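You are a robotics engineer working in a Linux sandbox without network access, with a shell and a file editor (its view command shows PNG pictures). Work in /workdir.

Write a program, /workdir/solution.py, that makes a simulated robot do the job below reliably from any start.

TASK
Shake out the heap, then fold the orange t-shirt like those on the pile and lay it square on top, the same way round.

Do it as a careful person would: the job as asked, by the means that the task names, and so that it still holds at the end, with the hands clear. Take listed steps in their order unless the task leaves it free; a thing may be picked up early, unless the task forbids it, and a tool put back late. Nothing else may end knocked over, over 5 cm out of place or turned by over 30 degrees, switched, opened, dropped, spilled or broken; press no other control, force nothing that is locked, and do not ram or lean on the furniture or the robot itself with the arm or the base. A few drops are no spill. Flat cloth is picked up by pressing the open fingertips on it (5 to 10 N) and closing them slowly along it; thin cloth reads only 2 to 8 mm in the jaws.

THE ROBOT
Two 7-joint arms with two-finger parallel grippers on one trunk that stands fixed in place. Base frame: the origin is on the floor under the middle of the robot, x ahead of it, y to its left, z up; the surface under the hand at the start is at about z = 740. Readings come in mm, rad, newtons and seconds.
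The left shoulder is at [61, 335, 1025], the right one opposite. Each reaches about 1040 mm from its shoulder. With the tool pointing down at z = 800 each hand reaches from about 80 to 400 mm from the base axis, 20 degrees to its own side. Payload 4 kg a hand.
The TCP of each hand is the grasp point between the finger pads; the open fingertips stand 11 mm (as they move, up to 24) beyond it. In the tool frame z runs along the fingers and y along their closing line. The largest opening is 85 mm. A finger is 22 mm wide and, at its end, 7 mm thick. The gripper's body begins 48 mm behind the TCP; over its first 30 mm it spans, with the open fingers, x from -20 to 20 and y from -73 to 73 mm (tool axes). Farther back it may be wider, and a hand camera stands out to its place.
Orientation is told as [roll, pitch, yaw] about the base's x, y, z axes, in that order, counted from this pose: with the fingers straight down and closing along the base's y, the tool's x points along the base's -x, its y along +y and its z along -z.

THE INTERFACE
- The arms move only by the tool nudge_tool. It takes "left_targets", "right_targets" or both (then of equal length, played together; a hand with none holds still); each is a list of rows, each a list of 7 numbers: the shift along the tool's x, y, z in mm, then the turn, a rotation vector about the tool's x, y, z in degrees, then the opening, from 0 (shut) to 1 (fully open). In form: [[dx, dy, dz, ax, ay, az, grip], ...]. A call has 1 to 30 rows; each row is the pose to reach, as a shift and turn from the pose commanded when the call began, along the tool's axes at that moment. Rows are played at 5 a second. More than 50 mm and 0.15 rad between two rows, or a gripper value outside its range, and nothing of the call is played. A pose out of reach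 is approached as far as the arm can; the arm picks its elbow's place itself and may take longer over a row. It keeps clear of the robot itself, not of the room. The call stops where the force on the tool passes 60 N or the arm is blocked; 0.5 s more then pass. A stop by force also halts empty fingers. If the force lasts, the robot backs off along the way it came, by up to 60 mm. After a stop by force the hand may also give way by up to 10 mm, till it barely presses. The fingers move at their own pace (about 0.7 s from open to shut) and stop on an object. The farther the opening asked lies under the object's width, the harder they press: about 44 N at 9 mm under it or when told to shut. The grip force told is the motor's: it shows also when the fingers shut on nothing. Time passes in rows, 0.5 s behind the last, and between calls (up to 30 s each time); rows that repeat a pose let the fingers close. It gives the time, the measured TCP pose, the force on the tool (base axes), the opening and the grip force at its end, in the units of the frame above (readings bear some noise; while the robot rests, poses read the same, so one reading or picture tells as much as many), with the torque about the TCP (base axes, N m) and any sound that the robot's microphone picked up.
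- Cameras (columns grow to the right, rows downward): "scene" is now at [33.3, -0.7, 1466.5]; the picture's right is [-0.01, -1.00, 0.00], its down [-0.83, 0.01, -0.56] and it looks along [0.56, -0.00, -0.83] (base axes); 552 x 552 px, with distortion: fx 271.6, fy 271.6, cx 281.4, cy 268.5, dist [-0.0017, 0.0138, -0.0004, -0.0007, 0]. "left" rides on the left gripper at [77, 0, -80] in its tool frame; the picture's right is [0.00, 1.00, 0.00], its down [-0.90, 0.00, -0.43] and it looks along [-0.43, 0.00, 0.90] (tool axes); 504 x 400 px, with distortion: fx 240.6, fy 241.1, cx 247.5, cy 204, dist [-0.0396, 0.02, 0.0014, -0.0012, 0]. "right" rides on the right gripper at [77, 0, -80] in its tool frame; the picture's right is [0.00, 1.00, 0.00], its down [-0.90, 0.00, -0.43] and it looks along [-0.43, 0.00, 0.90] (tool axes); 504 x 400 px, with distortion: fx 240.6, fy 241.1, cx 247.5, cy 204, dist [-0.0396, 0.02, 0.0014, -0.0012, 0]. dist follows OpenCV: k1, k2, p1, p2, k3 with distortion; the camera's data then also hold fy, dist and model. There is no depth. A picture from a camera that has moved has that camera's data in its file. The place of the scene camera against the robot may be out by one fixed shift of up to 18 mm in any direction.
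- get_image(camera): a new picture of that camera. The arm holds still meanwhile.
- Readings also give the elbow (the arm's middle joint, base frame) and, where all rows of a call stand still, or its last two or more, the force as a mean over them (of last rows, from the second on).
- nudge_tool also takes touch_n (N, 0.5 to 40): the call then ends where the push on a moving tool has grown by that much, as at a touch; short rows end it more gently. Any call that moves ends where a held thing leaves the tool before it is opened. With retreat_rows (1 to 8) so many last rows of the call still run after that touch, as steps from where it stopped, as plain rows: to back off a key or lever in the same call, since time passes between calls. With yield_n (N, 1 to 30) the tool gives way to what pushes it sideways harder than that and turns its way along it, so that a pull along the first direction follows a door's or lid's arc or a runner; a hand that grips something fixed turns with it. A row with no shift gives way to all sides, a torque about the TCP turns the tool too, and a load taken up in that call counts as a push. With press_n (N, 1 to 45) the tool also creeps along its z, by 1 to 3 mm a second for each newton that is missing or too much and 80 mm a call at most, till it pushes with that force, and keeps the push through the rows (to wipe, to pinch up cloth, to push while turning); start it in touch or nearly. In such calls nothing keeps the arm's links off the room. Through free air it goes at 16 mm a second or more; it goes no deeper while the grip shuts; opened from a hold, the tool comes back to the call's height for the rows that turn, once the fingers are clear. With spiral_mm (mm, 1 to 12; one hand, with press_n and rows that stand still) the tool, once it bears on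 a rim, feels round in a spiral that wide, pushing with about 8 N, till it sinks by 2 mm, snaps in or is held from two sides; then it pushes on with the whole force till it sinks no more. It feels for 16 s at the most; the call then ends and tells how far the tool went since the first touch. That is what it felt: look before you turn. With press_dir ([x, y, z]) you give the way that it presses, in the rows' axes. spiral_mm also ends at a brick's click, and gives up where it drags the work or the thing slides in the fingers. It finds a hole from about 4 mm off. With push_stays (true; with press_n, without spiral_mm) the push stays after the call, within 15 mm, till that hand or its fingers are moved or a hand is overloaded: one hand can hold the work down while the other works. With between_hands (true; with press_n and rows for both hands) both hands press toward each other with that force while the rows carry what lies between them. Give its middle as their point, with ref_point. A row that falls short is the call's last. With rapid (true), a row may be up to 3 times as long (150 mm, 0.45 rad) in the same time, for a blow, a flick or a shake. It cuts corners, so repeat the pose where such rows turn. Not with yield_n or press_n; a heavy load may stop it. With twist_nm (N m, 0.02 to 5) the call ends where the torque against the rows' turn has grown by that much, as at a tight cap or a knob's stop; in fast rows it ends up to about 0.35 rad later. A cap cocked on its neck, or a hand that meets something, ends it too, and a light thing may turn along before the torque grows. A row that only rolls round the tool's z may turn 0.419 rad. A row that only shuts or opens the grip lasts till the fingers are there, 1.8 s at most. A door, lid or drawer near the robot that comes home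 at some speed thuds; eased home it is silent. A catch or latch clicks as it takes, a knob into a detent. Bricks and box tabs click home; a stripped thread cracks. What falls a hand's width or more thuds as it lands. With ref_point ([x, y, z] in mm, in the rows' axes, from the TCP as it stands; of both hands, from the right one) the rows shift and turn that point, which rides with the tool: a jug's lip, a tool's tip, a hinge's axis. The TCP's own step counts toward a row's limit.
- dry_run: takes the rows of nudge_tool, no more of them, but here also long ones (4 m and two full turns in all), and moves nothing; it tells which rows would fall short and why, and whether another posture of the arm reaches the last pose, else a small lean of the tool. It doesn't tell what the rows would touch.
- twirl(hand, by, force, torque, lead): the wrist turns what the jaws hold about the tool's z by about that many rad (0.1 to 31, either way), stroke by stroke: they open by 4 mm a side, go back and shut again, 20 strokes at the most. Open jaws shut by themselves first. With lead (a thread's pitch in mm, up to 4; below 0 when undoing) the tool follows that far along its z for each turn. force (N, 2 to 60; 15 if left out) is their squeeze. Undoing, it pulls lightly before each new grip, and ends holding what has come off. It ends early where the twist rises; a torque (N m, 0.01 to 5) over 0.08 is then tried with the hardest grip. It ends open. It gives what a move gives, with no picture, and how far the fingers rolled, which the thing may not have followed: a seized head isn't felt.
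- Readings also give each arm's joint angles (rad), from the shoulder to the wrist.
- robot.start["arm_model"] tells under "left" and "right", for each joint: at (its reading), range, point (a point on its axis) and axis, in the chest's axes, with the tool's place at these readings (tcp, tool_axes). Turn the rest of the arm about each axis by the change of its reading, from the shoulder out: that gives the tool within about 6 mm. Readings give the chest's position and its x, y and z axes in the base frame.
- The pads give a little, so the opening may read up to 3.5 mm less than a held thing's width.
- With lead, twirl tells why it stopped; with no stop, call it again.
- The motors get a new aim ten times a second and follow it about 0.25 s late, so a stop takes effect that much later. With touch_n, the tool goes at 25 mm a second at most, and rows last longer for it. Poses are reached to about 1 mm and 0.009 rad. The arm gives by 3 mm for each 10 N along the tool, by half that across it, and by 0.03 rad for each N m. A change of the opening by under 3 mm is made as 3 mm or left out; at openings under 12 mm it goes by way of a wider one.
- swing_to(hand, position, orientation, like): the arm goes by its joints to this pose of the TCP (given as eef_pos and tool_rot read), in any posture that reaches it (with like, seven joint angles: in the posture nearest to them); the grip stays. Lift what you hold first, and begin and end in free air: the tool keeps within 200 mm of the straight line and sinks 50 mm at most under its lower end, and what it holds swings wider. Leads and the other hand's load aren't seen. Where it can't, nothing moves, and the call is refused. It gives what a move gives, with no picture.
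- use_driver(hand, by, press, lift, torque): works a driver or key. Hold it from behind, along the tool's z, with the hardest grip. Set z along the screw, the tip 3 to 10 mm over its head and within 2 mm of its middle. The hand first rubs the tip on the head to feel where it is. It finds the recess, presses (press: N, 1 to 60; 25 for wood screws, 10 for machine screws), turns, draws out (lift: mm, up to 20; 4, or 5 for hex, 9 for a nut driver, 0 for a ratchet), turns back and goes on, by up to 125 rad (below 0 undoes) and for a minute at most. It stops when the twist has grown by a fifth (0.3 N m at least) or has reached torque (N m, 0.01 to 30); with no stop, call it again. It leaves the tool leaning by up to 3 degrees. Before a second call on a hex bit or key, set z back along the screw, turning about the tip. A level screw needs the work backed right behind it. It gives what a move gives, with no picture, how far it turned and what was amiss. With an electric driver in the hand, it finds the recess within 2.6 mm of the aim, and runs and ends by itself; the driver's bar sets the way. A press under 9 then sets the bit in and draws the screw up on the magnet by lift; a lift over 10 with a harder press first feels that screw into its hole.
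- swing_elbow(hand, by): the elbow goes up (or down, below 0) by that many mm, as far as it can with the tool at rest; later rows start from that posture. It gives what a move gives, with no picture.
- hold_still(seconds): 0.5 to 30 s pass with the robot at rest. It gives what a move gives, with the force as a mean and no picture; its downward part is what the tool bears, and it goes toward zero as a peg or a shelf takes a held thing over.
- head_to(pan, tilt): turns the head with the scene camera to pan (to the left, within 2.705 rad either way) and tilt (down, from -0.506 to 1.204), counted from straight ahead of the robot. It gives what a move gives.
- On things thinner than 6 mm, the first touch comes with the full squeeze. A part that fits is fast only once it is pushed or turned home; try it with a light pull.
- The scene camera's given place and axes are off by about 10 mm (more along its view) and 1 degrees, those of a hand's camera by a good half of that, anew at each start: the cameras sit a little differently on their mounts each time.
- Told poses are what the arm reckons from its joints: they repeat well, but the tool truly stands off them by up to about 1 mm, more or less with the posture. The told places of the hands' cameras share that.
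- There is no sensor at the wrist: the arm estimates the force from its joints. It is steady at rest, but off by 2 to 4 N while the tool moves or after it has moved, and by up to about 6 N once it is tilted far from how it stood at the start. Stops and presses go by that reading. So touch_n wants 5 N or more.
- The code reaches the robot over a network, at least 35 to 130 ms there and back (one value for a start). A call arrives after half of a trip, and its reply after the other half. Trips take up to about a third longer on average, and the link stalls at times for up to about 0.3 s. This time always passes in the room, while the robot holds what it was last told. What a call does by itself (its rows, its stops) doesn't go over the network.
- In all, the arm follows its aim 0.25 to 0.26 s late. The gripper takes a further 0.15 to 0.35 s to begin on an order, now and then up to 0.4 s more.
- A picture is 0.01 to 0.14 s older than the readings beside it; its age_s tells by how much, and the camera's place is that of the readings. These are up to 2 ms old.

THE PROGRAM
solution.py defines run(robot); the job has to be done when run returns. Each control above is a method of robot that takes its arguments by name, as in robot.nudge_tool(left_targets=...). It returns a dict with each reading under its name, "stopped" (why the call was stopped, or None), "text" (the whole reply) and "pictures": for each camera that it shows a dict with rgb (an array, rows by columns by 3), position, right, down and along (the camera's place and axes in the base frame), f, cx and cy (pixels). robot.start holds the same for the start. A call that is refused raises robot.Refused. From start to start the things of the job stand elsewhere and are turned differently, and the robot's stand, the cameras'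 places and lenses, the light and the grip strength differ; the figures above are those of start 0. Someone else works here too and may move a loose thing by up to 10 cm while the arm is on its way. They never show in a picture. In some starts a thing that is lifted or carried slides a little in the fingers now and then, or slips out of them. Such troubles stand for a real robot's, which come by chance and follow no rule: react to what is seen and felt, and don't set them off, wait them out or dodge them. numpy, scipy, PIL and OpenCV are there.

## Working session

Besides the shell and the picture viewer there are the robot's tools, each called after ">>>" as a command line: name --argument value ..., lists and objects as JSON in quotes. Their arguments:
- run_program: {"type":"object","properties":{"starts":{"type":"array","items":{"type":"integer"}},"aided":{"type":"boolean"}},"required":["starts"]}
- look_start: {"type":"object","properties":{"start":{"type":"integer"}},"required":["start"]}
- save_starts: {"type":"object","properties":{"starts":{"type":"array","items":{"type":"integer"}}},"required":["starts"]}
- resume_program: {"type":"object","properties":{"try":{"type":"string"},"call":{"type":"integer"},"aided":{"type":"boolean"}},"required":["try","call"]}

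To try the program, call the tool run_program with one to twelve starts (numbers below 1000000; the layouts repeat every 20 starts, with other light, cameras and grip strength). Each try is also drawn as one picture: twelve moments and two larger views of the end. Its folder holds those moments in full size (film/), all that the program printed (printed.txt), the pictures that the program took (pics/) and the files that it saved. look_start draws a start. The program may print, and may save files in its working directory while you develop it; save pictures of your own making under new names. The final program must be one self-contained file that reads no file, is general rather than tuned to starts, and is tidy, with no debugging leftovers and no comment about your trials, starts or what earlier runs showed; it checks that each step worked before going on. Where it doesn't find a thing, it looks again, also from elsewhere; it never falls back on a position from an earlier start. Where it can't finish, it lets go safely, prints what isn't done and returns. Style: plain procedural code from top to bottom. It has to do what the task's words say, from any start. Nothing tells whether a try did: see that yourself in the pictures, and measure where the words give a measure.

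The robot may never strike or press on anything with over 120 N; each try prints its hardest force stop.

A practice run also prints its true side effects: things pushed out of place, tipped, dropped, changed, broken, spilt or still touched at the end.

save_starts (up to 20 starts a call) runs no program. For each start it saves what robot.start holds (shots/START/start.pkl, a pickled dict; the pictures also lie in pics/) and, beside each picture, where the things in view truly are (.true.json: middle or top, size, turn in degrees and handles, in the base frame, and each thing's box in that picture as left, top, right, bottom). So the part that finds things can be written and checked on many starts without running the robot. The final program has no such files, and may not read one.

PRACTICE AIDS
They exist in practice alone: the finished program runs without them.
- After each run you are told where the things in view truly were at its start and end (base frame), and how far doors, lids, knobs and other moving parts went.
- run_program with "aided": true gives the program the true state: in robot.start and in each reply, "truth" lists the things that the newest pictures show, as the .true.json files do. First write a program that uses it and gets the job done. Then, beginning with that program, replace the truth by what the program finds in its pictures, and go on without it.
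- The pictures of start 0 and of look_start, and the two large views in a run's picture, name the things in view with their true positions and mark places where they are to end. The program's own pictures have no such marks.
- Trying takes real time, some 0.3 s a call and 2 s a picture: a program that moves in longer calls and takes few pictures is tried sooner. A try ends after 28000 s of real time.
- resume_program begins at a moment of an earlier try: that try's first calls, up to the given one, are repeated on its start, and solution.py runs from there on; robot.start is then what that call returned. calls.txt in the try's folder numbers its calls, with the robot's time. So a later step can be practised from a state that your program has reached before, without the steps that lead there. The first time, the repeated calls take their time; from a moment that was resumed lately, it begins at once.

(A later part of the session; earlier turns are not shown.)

View /workdir/w/tmp/o.png

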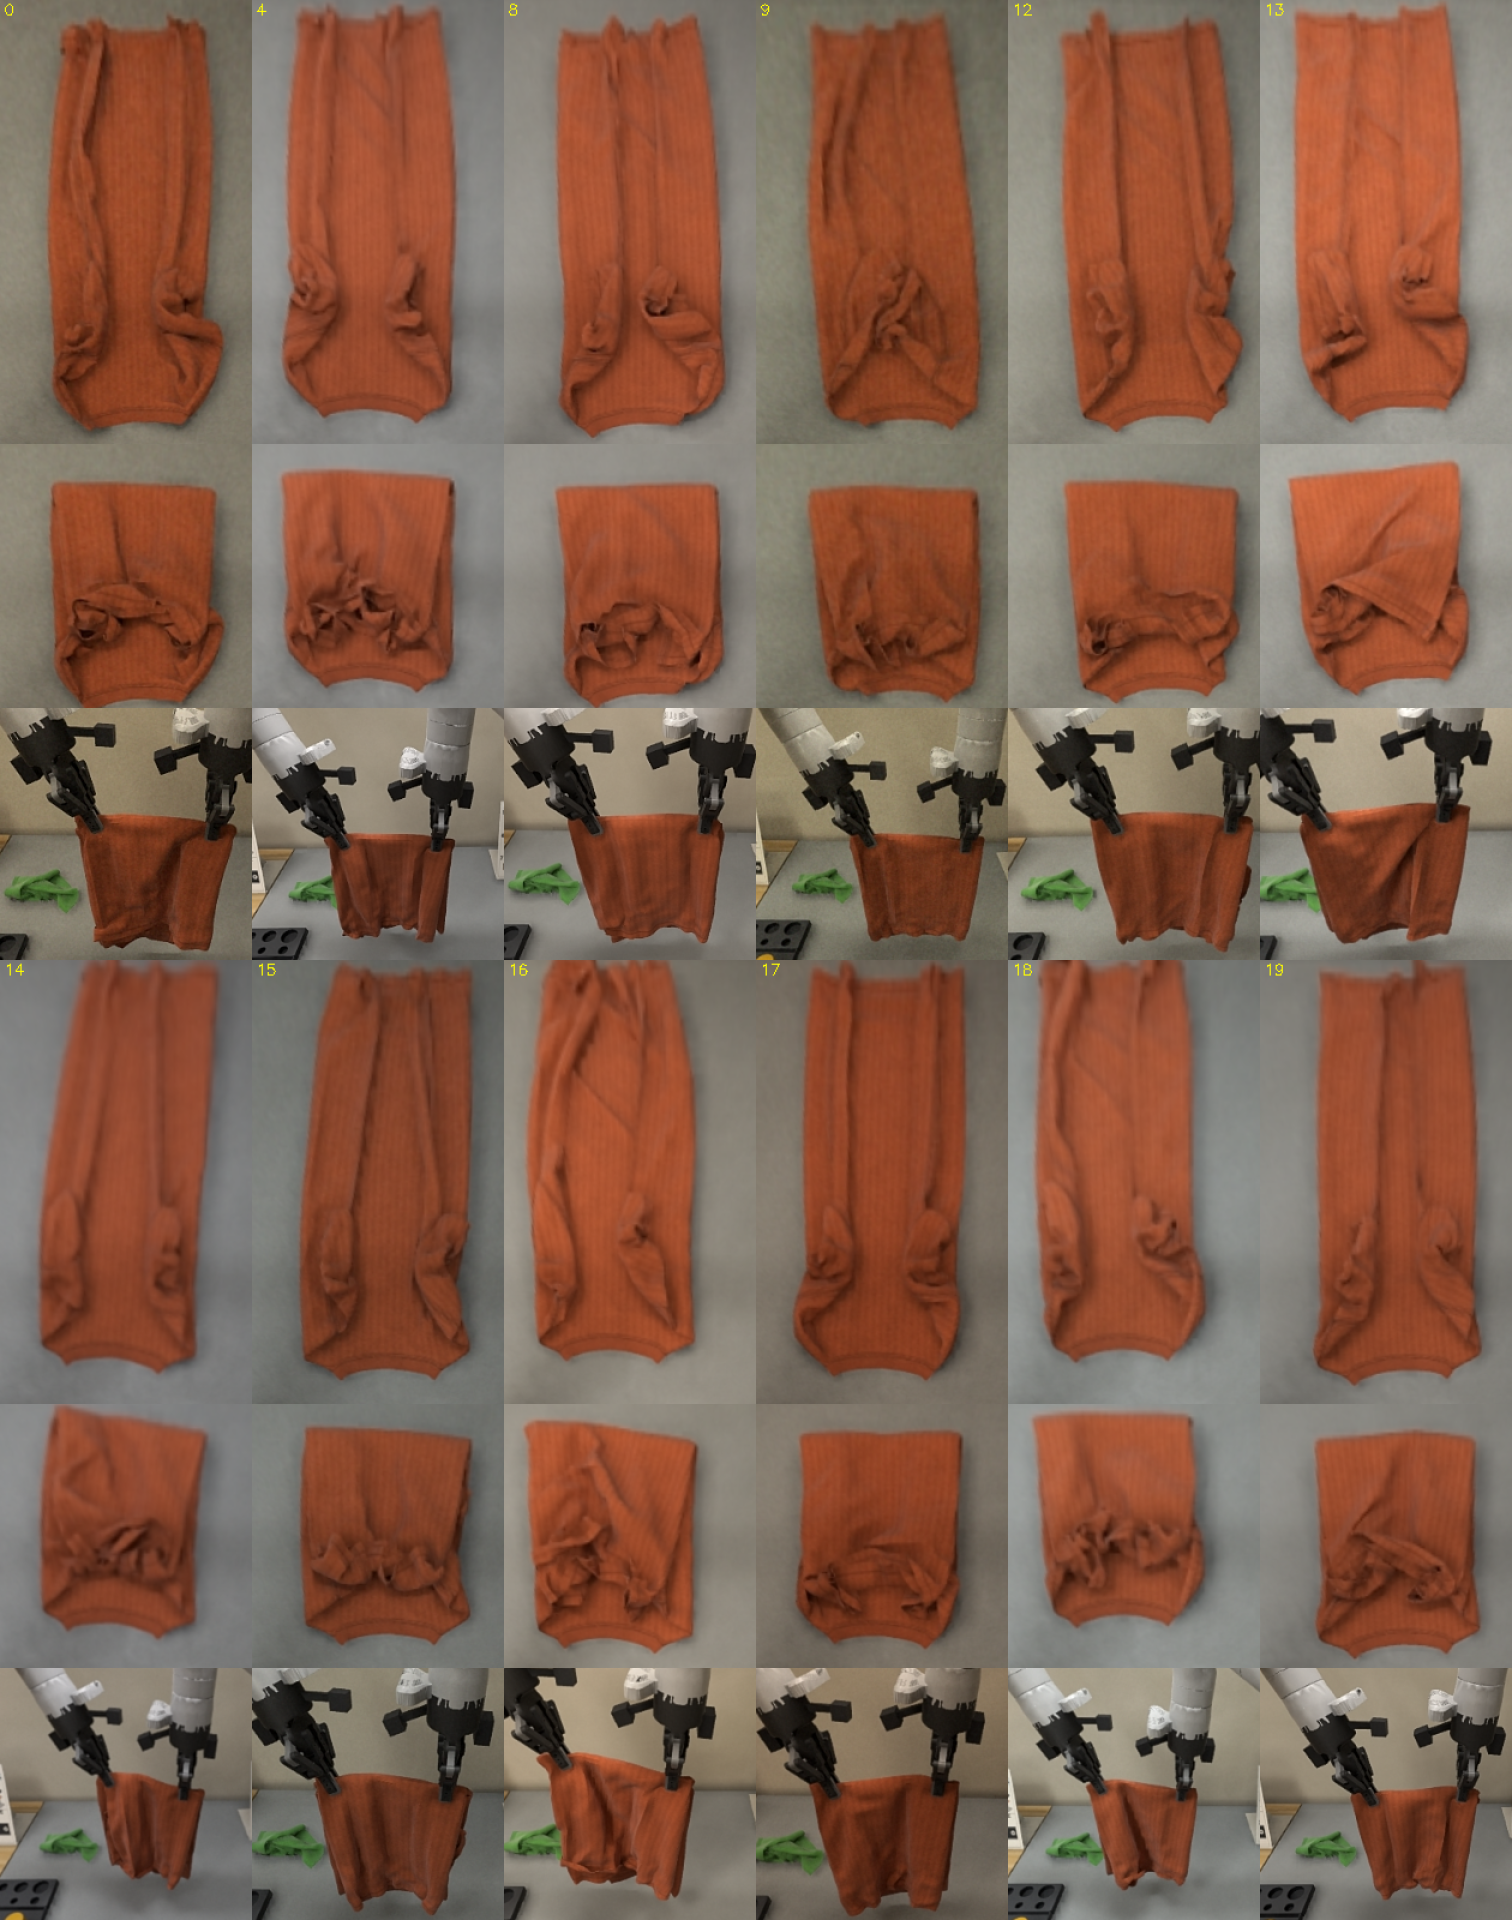

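```bash
cd /workdir/w; wc -l *.py; cat a_head.py b_arm.py
```

```text
   51 a_head.py
  216 b_arm.py
  269 c_eye.py
   28 cam.py
  203 d_open.py
   81 dev.py
   16 e1.py
   41 e2.py
  110 e3.py
   48 e4.py
   84 e5.py
  221 e_fold.py
    8 ed.py
   61 fake.py
    2 keys.py
   44 kin.py
   83 lib0.py
  112 lib1.py
   60 lib2.py
   24 pl.py
   14 seq.py
   11 sheet.py
    7 t1.py
   18 t2.py
   14 t3.py
   22 t4.py
   22 tl.py
   21 v1.py
 1891 total
"""Shake out a heaped t-shirt, fold it like those on the pile and lay it on top of them.

Lengths are in mm and angles in degrees, in the robot's base frame. A hand's pose is the vector
[x, y, z, lean towards x, lean towards y, yaw, opening]; at yaw 0 the fingers close along y and
the hand's camera is on the far side. Cloth on the table is handled as an array of the xy points
that it covers.
"""
import cv2
import numpy as np
from scipy.ndimage import binary_fill_holes
from scipy.optimize import least_squares
from scipy.spatial.transform import Rotation

HANDS = LEFT, RIGHT = "left", "right"
CAMERAS = (LEFT, RIGHT, "scene")
SIDE = {LEFT: 1, RIGHT: -1}
OTHER = {LEFT: RIGHT, RIGHT: LEFT}
SHOULDER = {hand: np.array([61.0, 335.0 * SIDE[hand], 1025.0]) for hand in HANDS}
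UPPER_ARM, FOREARM, HAND_LENGTH, JAW_TRAVEL = 421.0, 314.0, 310.0, 42.5
FINGERS_DOWN = np.diag([-1.0, 1.0, -1.0])
TABLE = 740.0
CELL, MAP_CORNER, MAP_SIZE = 2.0, np.array([120.0, -800.0]), (440, 730)
SHIRT_WIDTH, SHIRT_LENGTH = 470.0, 630.0
STATIONS = (90, 350, 540)  # shoulder, waist and hip, counted from the collar

state = {}


class Trouble(Exception):
    """A step did not work."""


class Missed(Trouble):
    """A pinch caught no cloth."""


def unit(vector):
    vector = np.asarray(vector, float)
    return vector / max(np.linalg.norm(vector), 1e-9)


def heading(angle):
    return np.array([np.cos(np.radians(angle)), np.sin(np.radians(angle))])


def bearing(vector):
    return np.degrees(np.arctan2(vector[1], vector[0]))


def wrap(angle, period=360):
    return (angle + period / 2) % period - period / 2

# ---------------------------------------------------------------- arms

def tool_axes(pose):
    lean = Rotation.from_rotvec([pose[4], -pose[3], 0], degrees=True)
    return (lean * Rotation.from_euler("z", pose[5] + 180, degrees=True)).as_matrix() @ FINGERS_DOWN


def measured(hand):
    """The pose that the arm reports, without the opening."""
    reading = state["reading"]
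    axes = Rotation.from_euler("xyz", reading[hand + "_tool_rot"]).as_matrix() @ FINGERS_DOWN
    lean = np.degrees(np.arccos(np.clip(-axes[2, 2], -1, 1))) * unit(axes[:2, 2])
    upright = Rotation.from_rotvec([-lean[1], lean[0], 0], degrees=True).as_matrix() @ axes
    if hand in state["pose"]:
        about = state["pose"][hand][5]
    else:
        about = -SIDE[hand] * (35 + np.degrees(reading[hand + "_joint angles"][6]))
    return np.array([*reading[hand + "_eef_pos"], *lean, about + wrap(bearing(upright[:, 0]) - about)])


def azimuth(hand, point):
    return bearing(np.asarray(point[:2]) - SHOULDER[hand][:2])


def lean_range(hand, point):
    """The least and the most that the tool may lean away from its shoulder at a point."""
    leans = np.arange(-40.0, 100.0)
    out = np.linalg.norm(point[:2] - SHOULDER[hand][:2]) - HAND_LENGTH * np.sin(np.radians(leans))
    up = point[2] - SHOULDER[hand][2] + HAND_LENGTH * np.cos(np.radians(leans))
    span = np.hypot(out, up)
    at_wrist = np.arccos(np.clip((span ** 2 + FOREARM ** 2 - UPPER_ARM ** 2) / (2 * span * FOREARM), -1, 1))
    wrist_bend = np.degrees(np.arctan2(up, out) - at_wrist) + 90 - leans
    excess = np.max([span - 705, 262 - span, 5 * (wrist_bend - 106), 0 * span], axis=0)
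    good = leans[excess <= excess.min()]
    return good[0], good[-1]


def within_reach(hand, pose):
    """The pose with its lean changed as little as the arm's reach demands."""
    outward = heading(azimuth(hand, pose))
    lean = pose[3:5] @ outward
    pose = pose.copy()
    pose[3:5] += (np.clip(lean, *lean_range(hand, pose[:3])) - lean) * outward
    return pose


def pose_at(hand, point, yaw=None, grip=None, lean=(0, 0)):
    """A reachable pose at a point; yaw and opening stay as they are unless given."""
    now = state["pose"][hand]
    pose = np.array([*point, *lean, now[5] if yaw is None else yaw, now[6] if grip is None else grip], float)
    return within_reach(hand, pose)


def shifted(hand, by=(0, 0, 0), grip=None):
    now = state["pose"][hand]
    return pose_at(hand, now[:3] + by, grip=grip, lean=now[3:5])


def tip_offset(pose):
    """From the TCP to where the fingers would touch a level surface."""
    axes = tool_axes(pose)
    beyond = 24.5 - 13.5 * pose[6] ** 2.2
    edge = -np.clip(axes[2, 0] * 3, -1, 1) * 11 * axes[:, 0]
    return beyond * axes[:, 2] + edge - [0, 0, abs(axes[2, 1]) * (JAW_TRAVEL * pose[6] + 5)]


def tips(hand):
    return state["pose"][hand][:3] + tip_offset(state["pose"][hand])


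def tips_at(hand, point, yaw=None, grip=None, lean=(0, 0)):
    """A reachable pose that has the fingertips, not the TCP, at a point."""
    pose = pose_at(hand, point, yaw, grip, lean)
    pose[:3] -= tip_offset(pose)
    return pose


def span():
    return np.linalg.norm(tips(LEFT) - tips(RIGHT))


def abreast(stops, apart, angle=0):
    """Ways that keep the hands side by side while the point between them visits the stops."""
    return {hand: [tips_at(hand, np.add(stop, [*(SIDE[hand] * apart / 2 * heading(angle + 90)), 0]), angle) for stop in stops]
            for hand in HANDS}


def joined(*ways):
    return {hand: [pose for way in ways for pose in way[hand]] for hand in ways[0]}


def send(rows, **options):
    """Play rows of poses (hand -> list) and return why the arms stopped early, if they did."""
    stopped = None
    for first in range(0, len(next(iter(rows.values()))), 30):
        targets = {}
        for hand, poses in rows.items():
            start = state["pose"][hand]
            back = tool_axes(start).T
            targets[hand + "_targets"] = [
                np.r_[back @ (pose[:3] - start[:3]), Rotation.from_matrix(back @ tool_axes(pose)).as_rotvec(degrees=True),
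                      np.clip(pose[6], 0, 1)].tolist() for pose in poses[first:first + 30]]
        reading = state["reading"] = state["robot"].nudge_tool(**targets, **options)
        stopped = reading["stopped"] or ("out of reach" if "out of reach" in reading["text"] else None)
        for hand, poses in rows.items():
            known = 6 if stopped else 3
            state["pose"][hand] = np.r_[measured(hand)[:known], poses[first:first + 30][-1][known:]]
        state["held"] = [hand for hand in state["held"] if reading[hand + "_opening"] > 0.7]
        if stopped:
            break
    return stopped


def play(ways, speed, rest=0, **options):
    """Move the hands together through their waypoints (hand -> pose or list of poses)."""
    ways = {hand: np.vstack([state["pose"][hand], way]) for hand, way in ways.items()}
    step = speed / 5
    turn = 7.5 if step <= 48 else 14
    rows = {hand: [] for hand in ways}
    for leg in range(len(next(iter(ways.values()))) - 1):
        fine, effort = {}, 0
        for hand, way in ways.items():
            line = np.linspace(way[leg], way[leg + 1], 21)
            fine[hand] = np.array([line[0]] + [within_reach(hand, pose) for pose in line[1:-1]] + [line[-1]])
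            change = np.diff(fine[hand], axis=0)
            rotation = np.linalg.norm(change[:, 3:5], axis=1) + np.abs(change[:, 5])
            effort = np.maximum(effort, np.maximum(np.linalg.norm(change[:, :3], axis=1) / step, rotation / turn))
        clock = np.r_[0, np.cumsum(effort + 1e-6)]
        ticks = np.linspace(0, clock[-1], int(np.ceil(clock[-1])) + 1)[1:]
        for hand in ways:
            rows[hand] += list(np.array([np.interp(ticks, clock, column) for column in fine[hand].T]).T)
    if step > 48:
        options["rapid"] = True
    return send({hand: poses + poses[-1:] * rest for hand, poses in rows.items()}, **options)


def move(ways, speed=500, rest=0):
    """Like play, but the hands must arrive and still hold what they held."""
    held = list(state["held"])
    stopped = play(ways, speed, rest)
    if stopped == "out of reach":
        goals = {hand: np.atleast_2d(way)[-1] for hand, way in ways.items()}
        play(goals, speed, rest)
        if all(np.linalg.norm(goal[:3] - state["pose"][hand][:3]) < 30 for hand, goal in goals.items()):
            stopped = None
    if state["held"] != held:
        raise Trouble("the shirt slipped out of the fingers")
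    if stopped:
        raise Trouble(f"an arm was stopped: {stopped}")


def swing(hand, pose):
    """Go to a pose by the joints, into the posture with the elbow up."""
    direction = np.radians(azimuth(hand, pose))
    like = [-SIDE[hand] * direction, 0.3, 0, 1.5, 0, 1.3, -SIDE[hand] * (np.radians(pose[5]) - direction)]
    orientation = Rotation.from_matrix(tool_axes(pose) @ FINGERS_DOWN).as_euler("xyz")
    state["reading"] = state["robot"].swing_to(hand=hand, position=pose[:3].tolist(), orientation=orientation.tolist(),
                                               like=[float(angle) for angle in like])
    state["pose"][hand] = pose
    state["pose"][hand] = np.r_[measured(hand), state["reading"][hand + "_opening"] / (2 * JAW_TRAVEL)]


def unwind(hand):
    """Bring an empty arm back into its working posture if its elbow has wandered."""
    if abs(state["reading"][hand + "_joint angles"][2]) > 0.55:
        try:
            swing(hand, state["pose"][hand])
        except state["robot"].Refused:
            print(f"The {hand} arm keeps its posture.")


def pinch_pose(hand, point, yaw, width, lean=0):
    """Open fingertips at a point, both equally low: the tool leans only across their closing line."""
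    choices = sorted(((other, turn) for other in range(-60, 61, 2) for turn in range(-30, 31, 10)),
                     key=lambda choice: abs(choice[0] - lean) + 0.6 * abs(choice[1]))
    poses = (tips_at(hand, point, yaw + turn, width, other * heading(yaw + turn)) for other, turn in choices)
    return next((pose for pose in poses if abs(pose[3:5] @ heading(pose[5] + 90)) < 0.3), tips_at(hand, point, yaw, width))


def rub(anchors, opening):
    """Press the fingertips down and change their opening. The finger that an anchor points to stays put."""
    rows = {}
    for hand, anchor in anchors.items():
        start = state["pose"][hand]
        closing, change = heading(start[5] + 90), opening - start[6]
        travel = np.r_[np.copysign(JAW_TRAVEL, closing @ anchor) * -change * closing, 0, 0, 0, 0, change]
        rows[hand] = [start + share * travel for share in (0, 0, 0, 0, 0, 0.25, 0.5, 0.75, 1, 1)]
    down = unit(sum(-tool_axes(state["pose"][hand])[2] for hand in anchors))
    send(rows, press_n=7, press_dir=down.tolist())


def pinch(poses, anchors):
    """Come down on the cloth and gather it between the fingertips."""
    move({hand: [within_reach(hand, pose + [0, 0, height, 0, 0, 0, 0]) for height in (85, 40, 14)] + [pose]
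          for hand, pose in poses.items()})
    rub(anchors, 0)
    state["held"] += [hand for hand in poses if 0.7 < state["reading"][hand + "_opening"]]
    if not set(poses) <= set(state["held"]):
        raise Missed("a pinch caught no cloth")


def unpinch(anchors, opening):
    """Open the fingers on the cloth, which draws the pleat between them flat again."""
    state["held"] = []
    rub(anchors, opening)


def inwards():
    """For each hand, the level direction towards the other."""
    return {hand: unit((tips(OTHER[hand]) - tips(hand))[:2]) for hand in HANDS}


def let_go(hands, opening=0.5):
    state["held"] = [hand for hand in state["held"] if hand not in hands]
    send({hand: [np.r_[state["pose"][hand][:6], opening]] for hand in hands})
```

```bash
cd /workdir/w; cat c_eye.py
```

```text
# ---------------------------------------------------------------- cameras

def labelled(view, camera):
    return dict(view, camera=camera, opening=state["reading"].get(camera + "_opening", 0))


def picture(camera):
    return labelled(state["robot"].get_image(camera=camera)["pictures"][camera], camera)


def placed(view, fix=None):
    """Place and axes of a view's camera, corrected for the way it sits on its mount."""
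    fix = state["mount"][view["camera"]] if fix is None else fix
    axes = np.array([view["right"], view["down"], view["along"]], float)
    return view["position"] + fix[:3] @ axes, Rotation.from_rotvec(fix[3:], degrees=True).as_matrix() @ axes


def sampled(view, image, points):
    """What an image from a view shows at a grid of points in space."""
    origin, axes = placed(view)
    local = ((points - origin) @ axes.T).astype(np.float32)
    x, y = np.moveaxis(local[..., :2] / np.maximum(local[..., 2:], 1e-3), -1, 0).clip(-1.7, 1.7)
    k1, k2, p1, p2, k3 = map(float, view["dist"])
    r2 = x * x + y * y
    scale = 1 + r2 * (k1 + r2 * (k2 + r2 * k3))
    columns = view["f"] * (x * scale + 2 * p1 * x * y + p2 * (r2 + 2 * x * x)) + view["cx"]
    rows = view["fy"] * (y * scale + 2 * p2 * x * y + p1 * (r2 + 2 * y * y)) + view["cy"]
    return cv2.remap(image, np.float32(columns), np.float32(rows), cv2.INTER_LINEAR)


def map_xy(cells):
    """Table coordinates of (column, row) cells of the map."""
    return MAP_CORNER + CELL * np.asarray(cells, float)


def from_above(view, image, level):
    """An image from a view as a map of the table at a level: columns run along x, rows along y."""
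    cells = np.stack(np.meshgrid(np.arange(MAP_SIZE[0]), np.arange(MAP_SIZE[1])), -1)
    return sampled(view, image, np.dstack([map_xy(cells), np.full(cells.shape[:2], level)]))


def unhidden(view):
    """The part of a picture that the camera's own gripper cannot hide."""
    free = np.ones(view["rgb"].shape[:2], np.uint8)
    if view["camera"] in HANDS:
        half = 0.12 + 0.0046 * view["opening"]
        outline = np.array([[-half, 0.06], [half, 0.06], [half + 0.1, 0.28], [half + 0.24, 0.28], [1.2, 0.72], [1.2, 1.2]])
        outline = np.vstack([outline, outline[:1:-1] * [-1, 1]])
        cv2.fillPoly(free, [np.int32(outline * view["f"] + [view["cx"], view["cy"]])], 0)
    return free


def orange(view):
    return cv2.inRange(cv2.cvtColor(view["rgb"], cv2.COLOR_RGB2HSV), (2, 125, 30), (13, 255, 255)) // 255


def teal(view):
    return cv2.inRange(cv2.cvtColor(view["rgb"], cv2.COLOR_RGB2HSV), (68, 70, 32), (100, 255, 255)) // 255


def largest_patch(mask):
    """The largest patch of a mask with its holes filled, and how many cells the holes had."""
    count, labels, stats, _ = cv2.connectedComponentsWithStats(cv2.morphologyEx(mask, cv2.MORPH_OPEN, np.ones((3, 3))))
    if count < 2 or stats[1:, cv2.CC_STAT_AREA].max() < 300:
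        raise Trouble("the cloth is not in view")
    patch = labels == 1 + stats[1:, cv2.CC_STAT_AREA].argmax()
    filled = binary_fill_holes(patch)
    return filled, cv2.morphologyEx(np.uint8(filled & ~patch), cv2.MORPH_OPEN, np.ones((4, 4))).sum()


def covered(views, colour, level, agreement=0.5):
    """The map cells that have a colour in more than a share of the views."""
    seen = votes = 0
    for view in views:
        weight = np.float32(unhidden(view)) * (3 if view["camera"] in HANDS else 1)
        seen = seen + from_above(view, weight, level)
        votes = votes + from_above(view, weight * colour(view), level)
    return cv2.morphologyEx(np.uint8(votes > agreement * seen + 1e-3), cv2.MORPH_OPEN, np.ones((3, 3)))


def points_of(cells):
    return map_xy(np.argwhere(cells)[:, ::-1])


def cloth_on_table(views, colour=orange, level=TABLE + 4, agreement=0.5):
    """The points that a cloth covers, and whether its print shows."""
    patch, holes = largest_patch(covered(views, colour, level, agreement))
    return points_of(patch), holes * CELL ** 2 > 3000


def cloth_in_air(x, top):
    """The shirt as it hangs at x: the y and the depth below a height of its points, and whether its print shows."""
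    view = picture("scene")
    ys, depths = np.meshgrid(np.arange(-600, 600, CELL), np.arange(-60, top - TABLE + 60, CELL))
    mask = sampled(view, orange(view), np.dstack([np.full(ys.shape, x), ys, top - depths]))
    patch, _ = largest_patch(mask)
    chest = (abs(ys) < 110) & (depths > 50) & (depths < depths[patch].max() - 100)
    return np.c_[ys[patch], depths[patch]], (chest & (mask == 0)).sum() * CELL ** 2 > 2500


def landmarks(views):
    """Spots on and near the table that several views show, as rays in each camera's own axes."""
    level, half, search = TABLE + 30, 11, 22
    maps, usable = [], []
    for view in views:
        maps.append(cv2.GaussianBlur(from_above(view, cv2.cvtColor(view["rgb"], cv2.COLOR_RGB2GRAY), level), (0, 0), 1.2))
        still = unhidden(view) & (1 - cv2.dilate(orange(view), np.ones((5, 5))))
        usable.append(cv2.erode(from_above(view, still, level), np.ones((2 * half + 1,) * 2), borderValue=0))
        usable[-1][:, int((750 - MAP_CORNER[0]) / CELL):] = 0
    padded = [np.pad(image, half + search) for image in maps]
    tracks = []
    for first in [index for index, view in enumerate(views) if view["camera"] in HANDS]:
        corners = cv2.goodFeaturesToTrack(maps[first], 40, 0.02, 12, mask=usable[first], blockSize=11)
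        for column, row in [] if corners is None else np.int32(corners[:, 0]):
            patch = padded[first][row + search:, column + search:][:2 * half + 1, :2 * half + 1]
            track = np.zeros((len(views), 3))
            for index, view in enumerate(views):
                window = padded[index][row:, column:][:2 * (half + search) + 1, :2 * (half + search) + 1]
                score = cv2.matchTemplate(window, patch, cv2.TM_CCOEFF_NORMED)
                _, best, _, (x, y) = cv2.minMaxLoc(score)
                cell = np.array([column + x - search, row + y - search])
                if best < 0.88 or min(x, y) == 0 or max(x, y) == 2 * search or (cell < 0).any() or (cell >= MAP_SIZE).any():
                    continue
                peak = [(line[0] - line[2]) / (2 * (line[0] + line[2]) - 4 * line[1] - 1e-9)
                        for line in (score[y, x - 1:x + 2], score[y - 1:y + 2, x])]
                if usable[index][cell[1], cell[0]] and cv2.circle(score, (x, y), 7, 0, -1).max() < best - 0.06:
                    origin, axes = placed(view)
                    track[index] = axes @ unit(np.r_[map_xy(cell + peak), level] - origin)
            if track.any(axis=1).sum() >= 3:
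                tracks.append(track)
    return np.reshape(tracks, (-1, len(views), 3))


def meeting_points(views, tracks, mount):
    """Where the rays of each landmark meet, and by how much each of them misses that point."""
    origins, axes = map(np.array, zip(*[placed(view, mount[view["camera"]]) for view in views]))
    rays = np.einsum("tvi,vij->tvj", tracks, axes)
    across = tracks.any(axis=2)[..., None, None] * np.eye(3) - rays[..., None] * rays[..., None, :]
    points = np.linalg.solve(across.sum(axis=1), np.einsum("tvij,vj->ti", across, origins)[..., None])[..., 0]
    return points, np.einsum("tvij,tvj->tvi", across, points[:, None] - origins)


def calibrate(views):
    """Find how the cameras sit on their mounts, so that all views agree; returns the landmarks."""
    spread = np.array([[3.5] * 3 + [0.35] * 3] * 2 + [[9] * 3 + [0.6] * 3])

    def mount(scaled):
        return dict(zip(CAMERAS, scaled.reshape(3, 6) * spread))

    def misfit(scaled):
        return np.r_[meeting_points(views, tracks, mount(scaled))[1].ravel(), 1.5 * scaled]

    tracks, guess = landmarks(views), np.zeros(18)
    for limit in (35, 8, 4, 2.5):
        points, misses = meeting_points(views, tracks, mount(guess))
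        tracks = tracks[(np.linalg.norm(misses, axis=2) < limit).all(axis=1) & (abs(points[:, 2] - TABLE - 40) < 80)]
        guess = least_squares(misfit, guess, loss="soft_l1", max_nfev=12).x
    state["mount"] = mount(guess)
    return meeting_points(views, tracks, state["mount"])[0]


# ---------------------------------------------------------------- shapes

def local(points, origin, angle):
    """Coordinates along and to the left of a line."""
    return ((points - origin) @ np.array([heading(angle), heading(angle + 90)]).T).T


def placed_on(origin, angle, along, across):
    return origin + along * heading(angle) + across * heading(angle + 90)


def slices(points, origin, angle, start, stop):
    """Cuts across a line, every 20 mm: their places along it and their right and left ends."""
    along, across = local(points, origin, angle)
    cuts = [(place, across[abs(along - place) < 4]) for place in np.arange(start, stop, 20)]
    cuts = [(place, cut.min(), cut.max()) for place, cut in cuts if len(cut)]
    if len(cuts) < 3:
        raise Trouble("the cloth is too short")
    return np.array(cuts).T


def fitted(origin, angle, along, across):
    """The straight line through points that are given against another line."""
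    slope, offset = np.polyfit(along, across, 1)
    return placed_on(origin, angle, 0, offset), angle + np.degrees(np.arctan(slope))


def rectangle(points, angle):
    """Middle, direction, length and width of a cloth with straight sides that lies about along an angle."""
    middle = points.mean(axis=0)
    for _ in range(3):
        along, _ = local(points, middle, angle)
        places, right, left = slices(points, middle, angle, along.min() + 70, along.max() - 60)
        middle, angle = fitted(middle, angle, places, (right + left) / 2)
    along, _ = local(points, middle, angle)
    return placed_on(middle, angle, (along.min() + along.max()) / 2, 0), angle, np.ptp(along), np.median(left - right)


def extremity(points, direction):
    """A spot just inside the cloth where it reaches farthest in a direction."""
    tip = points[np.argmax(points @ direction)]
    return points[np.linalg.norm(points - tip, axis=1) < 32].mean(axis=0)


def find_hem(points):
    """The direction in which the cloth ends in a square edge as wide as the shirt, and that edge's corners."""
    sparse, depth = points[::7], 160
    best, found = 0.87, None
    for angle in range(-180, 180, 2):
        along, across = local(sparse, 0, angle)
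        band = across[along > along.max() - depth]
        fill = len(band) * 7 * CELL ** 2 / (depth * np.ptp(band) + 1)
        if abs(np.ptp(band) - SHIRT_WIDTH + 10) < 50 and fill > best:
            best, found = fill, angle
    if found is None:
        return None
    along, across = local(points, 0, found)
    band = along > along.max() - depth
    return found, [points[band][np.argmax((along + side * across)[band])] for side in (1, -1)]


def lies_flat(points, hem):
    """Whether the shirt lies spread out with its hem at the far side."""
    angle, corners = hem
    if abs(angle) > 15:
        return False
    origin = np.mean(corners, axis=0)
    places, right, left = slices(points, origin, angle, -320, -50)
    along, across = local(points, *fitted(origin, angle, places, (right + left) / 2))
    shoulders = [along[abs(across - side * 135) < 10].min() for side in (1, -1)]
    return min(left - right) > SHIRT_WIDTH - 35 and np.ptp(along) > SHIRT_LENGTH - 30 and max(shoulders) < along.min() + 60


def collar_offset(points, origin, angle, most):
    """How far the collar, at the cloth's rear end, lies left of a line: the outline is mirrored about it."""
    along, across = local(points, origin, angle)
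    places, reach = np.arange(-140, 141, 2), np.arange(2, 112, 4)
    outline = [along[abs(across - place) < 3].min(initial=along.min() + 60) for place in places]

    def lopsided(offset):
        gap = np.interp(offset + reach, places, outline) - np.interp(offset - reach, places, outline)
        return abs(gap - reach * (gap @ reach) / (reach @ reach)).mean()

    return min(range(-most, most + 1, 2), key=lopsided)


def middle_line(points):
    """The line from the collar of the flat shirt down the middle of its back."""
    origin = np.array([points[:, 0].min(), 0])
    places, right, left = slices(points, origin, 0, 300, 600)
    origin, angle = fitted(origin, 0, places, (right + left) / 2)
    neck = placed_on(origin, angle, local(points, origin, angle)[0].min(), collar_offset(points, origin, angle, 14))
    return neck, bearing(placed_on(origin, angle, 450, 0) - neck)


def beyond(points, origin, angle, side):
    """How far a side of the shirt lies outside a line from its shoulder, at each of the stations."""
    along, across = local(points, origin, angle) * [[1], [side]]
    return np.array([np.median([across[(abs(along - station - step) < 4) & (across < 130)].max(initial=-130)
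                                for step in range(-30, 31, 15)]) for station in STATIONS])


def left_edge(points):
    """The line of the shirt's folded left side, from the level of its collar."""
    origin = points[points[:, 0].argmin()] + [0, 140]
    return fitted(origin, 0, STATIONS, beyond(points, origin, 0, 1))
```

```bash
cd /workdir/w; cat d_open.py
```

```text
# ---------------------------------------------------------------- looking round

def wake_up(robot):
    """Bring the arms into their working posture, calibrate the cameras and find the pile."""
    state.update(robot=robot, reading=robot.start, pose={}, held=[], mount={camera: np.zeros(6) for camera in CAMERAS})
    for hand in HANDS:
        state["pose"][hand] = np.r_[measured(hand), 1]
    views = [labelled(robot.start["pictures"][hand], hand) for hand in HANDS]
    robot.head_to(pan=0, tilt=0.78)
    swing(LEFT, pose_at(LEFT, [430, 400, 1220], 0))
    swing(RIGHT, pose_at(RIGHT, [430, -300, 1220], 0))
    for left, right, yaw in ((400, 100, 0), (-120, -420, 0), (470, -470, 90)):
        move({hand: pose_at(hand, [420, y, 1220], -SIDE[hand] * yaw, 0) for hand, y in zip(HANDS, (left, right))}, rest=1)
        views += [picture(hand) for hand in HANDS]
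    views.append(picture("scene"))
    marks = calibrate(views)
    pile, _ = cloth_on_table(views[-2:], teal, TABLE + 38)
    on_pile = marks[np.linalg.norm(marks[:, :2] - pile.mean(axis=0), axis=1) < 110, 2]
    state["pile top"] = np.median(on_pile) if len(on_pile) > 2 else TABLE + 38
    state["pile"] = rectangle(pile, 0)
    state["lane"] = np.clip(pile[:, 1].max() + 300, 68, 85)


def look_at_pile():
    """Pictures of the pile from right above it."""
    middle = state["pile"][0]
    move({LEFT: [shifted(LEFT, (0, 0, 60)), pose_at(LEFT, [450, 200, 1150], 0)],
          RIGHT: [shifted(RIGHT, (0, 0, 60)), pose_at(RIGHT, [middle[0] - 85, middle[1], 1290], 0, 0, (14, 0))]}, rest=1)
    return [picture(RIGHT)]


def survey():
    """Pictures of the table's middle, with the empty hands raised."""
    move({hand: [shifted(hand, (0, 0, 30)), shifted(hand, (0, 0, 90)),
                 pose_at(hand, [480, state["lane"] + SIDE[hand] * 150, 1280], 0, 0, (25, 0))] for hand in HANDS}, 600, rest=1)
    for hand in HANDS:
        unwind(hand)
    return [picture(camera) for camera in CAMERAS]


def level_at(point):
    """The height of what the cloth lies on at a point."""
    middle, angle, length, width = state["pile"]
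    along, across = local(point, middle, angle)
    return state["pile top"] if abs(along) < length / 2 + 30 and abs(across) < width / 2 + 30 else TABLE


# ---------------------------------------------------------------- shaking out

def shake(hands, stroke):
    move({hand: [shifted(hand, np.multiply(stroke, share)) for share in (1, 1, 0, 0, 1, 1, 0)] for hand in hands}, 720, rest=4)


def take_heap(views):
    """Pinch the lying shirt where it sticks out farthest."""
    points, _ = cloth_on_table(views, agreement=0.9)
    free = points[(abs(points[:, 1] - state["lane"]) < 240) & (abs(points[:, 0] - 540) < 270)]
    if len(free) < 500:
        free = points
    outward = free - points.mean(axis=0)
    direction = unit(outward[np.argmax(np.linalg.norm(outward, axis=1))])
    spot = extremity(free, direction) - 8 * direction
    hand = LEFT if spot[1] > 0 else RIGHT
    yaw = np.clip(azimuth(hand, spot), -45, 45)
    move({OTHER[hand]: pose_at(OTHER[hand], [430, -SIDE[hand] * 380, 1150], 0)})
    pinch({hand: pinch_pose(hand, [*spot, level_at(spot) + 16], yaw, 0.6)}, {hand: -direction})


def take_end(hand, direction):
    """Pinch the end of the shirt that trails on the table below the hand's camera."""
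    points, _ = cloth_on_table([picture(hand)], level=TABLE + 8)
    spot = extremity(points, direction)
    pinch({hand: pinch_pose(hand, [*spot, level_at(spot) + 12], 0, 0.5)}, {hand: points.mean(axis=0) - spot})


def take_lowest(holder):
    """Shake the shirt from one hand, trail its lowest end over the table and pinch that with the other."""
    hand, side = OTHER[holder], -SIDE[holder]
    x, y, top = 480, state["lane"] + side * 90, 1540
    park = pose_at(hand, [430, y + side * 300, 1150], 0, 0.5)
    move({holder: [shifted(holder, (0, 0, 80)), tips_at(holder, [x, y - side * 100, max(1250, tips(holder)[2])], 0),
                   tips_at(holder, [x, y, top], 0)],
          hand: [shifted(hand, (0, 0, 80)), park, park]}, 600)
    shake([holder], (0, 0, -110))
    unwind(hand)
    length = cloth_in_air(x, top)[0][:, 1].max()
    laid = np.clip(length - 150, 80, 260)
    move({holder: [tips_at(holder, [x, y, TABLE + length + 30]),
                   tips_at(holder, [x, y - side * (laid + 90), max(TABLE + length - laid, TABLE + 100)])],
          hand: [park, pose_at(hand, [x - 60, y + side * 40, 1200], 0, 0, (8, 0))]}, 380, rest=1)
    take_end(hand, [0, side])


def hold_up():
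    """Stretch and shake the shirt between both hands; returns its outline and whether its print shows."""
    x, top, apart = 660, 1410, 0.98 * span()
    move(joined({hand: [shifted(hand, (0, 0, 40))] for hand in HANDS}, abreast([[x, 0, top]], apart)))
    play(abreast([[x, 0, top]], min(apart + 330, 790)), 100, touch_n=7)
    if len(state["held"]) < 2:
        raise Trouble("the shirt slipped out of the fingers")
    move(abreast([[x, 0, top]], span() - 8))
    shake(HANDS, (-100, 0, 0))
    return cloth_in_air(x, top)


def take_apex(hand, depth, y):
    """Trail the hanging flap over the table; one hand lets go and pinches the flap's tip."""
    laid = min(260, depth - 140)
    move(abreast([[680, 0, TABLE + depth + 30], [610 - laid, 0, TABLE + depth - laid]], span() - 30), 340)
    let_go([hand], 0.6)
    move({hand: [shifted(hand, (0, 0, 100)), pose_at(hand, [570, y, 1200], 0, 0, (10, 0))]}, rest=1)
    take_end(hand, [1, 0])


def lay_towards(depth, y):
    """Lay the hanging shirt down with its lower edge at the far side of the table."""
    apart = span() - 10
    middle = min(state["lane"] - 30 - y, 380 - apart / 2)
    move(abreast([[720, middle, TABLE + depth + 40]], apart), 300, rest=2)
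    move(joined(abreast([[400, middle, TABLE + depth - 270]], apart), abreast([[310, middle, TABLE + 80]], min(apart, 520))), 300)
    let_go(HANDS)


def take_hem(hem):
    """Pinch both corners of the hem. If it lies along x, the left hand takes the far one."""
    angle, corners = hem
    inward = unit(corners[0] - corners[1])
    spots = [corner - 20 * heading(angle) - side * 20 * inward for side, corner in zip((1, -1), corners)]
    yaw = wrap(bearing(inward) - 90 + 20, 180) - 20
    spots.sort(key=lambda spot: -spot @ heading(yaw + 90))
    pinch({hand: pinch_pose(hand, [*spot, level_at(spot) + 10], yaw, 0.5) for hand, spot in zip(HANDS, spots)},
          {hand: -SIDE[hand] * heading(yaw + 90) for hand in HANDS})


def lay_sideways(depth, offset):
    """Turn the hanging shirt a quarter round and lay it down with its lower edge towards the pile."""
    apart, y = min(span() - 10, 660), state["lane"] - 190
    x = np.clip(550 + offset, 560, 590)
    move(joined(abreast([[620, y + 60, TABLE + depth + 70]], apart, 45), abreast([[x, y, TABLE + depth + 50]], apart, 90)), 400, rest=2)
    move(joined(abreast([[x, y + 260, TABLE + depth - 220]], min(apart, 600), 90), abreast([[x - 20, y + 330, TABLE + 90]], 460, 90)), 300)
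    let_go(HANDS)


def lay_away():
    """Lay the shirt, held by its hem, on its front with the collar towards the robot."""
    apart, y, length = span(), state["lane"], SHIRT_LENGTH - 15
    move(abreast([[LAY[0], y, TABLE + length + LAY[1]]], apart), 350, rest=4)
    move(abreast([[LAY[2], y, TABLE + length - 55], [LAY[3] - 90, y, TABLE + 120], [LAY[3], y, TABLE + 12]], apart), 240)
    unpinch(inwards(), 0.45)
    move({hand: [shifted(hand, (0, 0, 40)), shifted(hand, (-40, -SIDE[hand] * 50, 110))] for hand in HANDS}, 240)


def regrip():
    """Judge from the way the shirt hangs between both hands what to take next."""
    if span() < 250:
        return let_go(state["held"][:1], 0.6)
    outline, printed = hold_up()
    apex = y, depth = outline[outline[:, 1].argmax()]
    bottom = outline[outline[:, 1] > depth - 90, 0]
    body = outline[abs(outline[:, 1] - min(330, depth)) < 60, 0]
    hollow = {hand: max(np.linalg.norm(outline - point, axis=1).min()
                        for point in np.linspace([SIDE[hand] * span() / 2, 0], apex, 9)[2:-2]) for hand in HANDS}
    upright = abs(np.ptp(body) - SHIRT_WIDTH - 10) < 65
    by_hem = upright and span() < 540 and depth > 550 and np.ptp(bottom) > 330
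    by_sleeves = upright and span() >= 540 and depth > 460 and np.ptp(bottom) > 400
    pointed = depth > 410 and np.ptp(bottom) < 360
    if by_hem and not printed:
        lay_away()
    elif by_sleeves:
        (lay_towards if printed else lay_sideways)(depth, (bottom.min() + bottom.max()) / 2)
    elif pointed and np.ptp(body) > 560:
        take_apex(RIGHT if y > 0 else LEFT, depth, y)
    elif pointed and span() > 640 and max(hollow.values()) > 45:
        take_apex(max(HANDS, key=hollow.get), depth, y)
    else:
        let_go(state["held"][:1], 0.6)


def open_out():
    """Regrip the shirt until it lies flat on its front; returns its points."""
    hem_tries = 0
    for _ in range(40):
        try:
            if len(state["held"]) == 2:
                regrip()
            elif state["held"]:
                take_lowest(state["held"][0])
            else:
                views = survey()
                points, printed = cloth_on_table(views)
                hem = find_hem(points)
                if hem and not printed and lies_flat(points, hem):
                    return cloth_on_table(views, level=TABLE + 8, agreement=0.9)[0]
                hem_tries = hem_tries + 1 if hem and not printed and hem_tries < 4 else 0
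                take_hem(hem) if hem_tries else take_heap(views)
        except Trouble as trouble:
            print("While shaking out:", trouble)
            free = [hand for hand in HANDS if hand not in state["held"]]
            if free:
                let_go(free)
    raise Trouble("the shirt would not open out")
```

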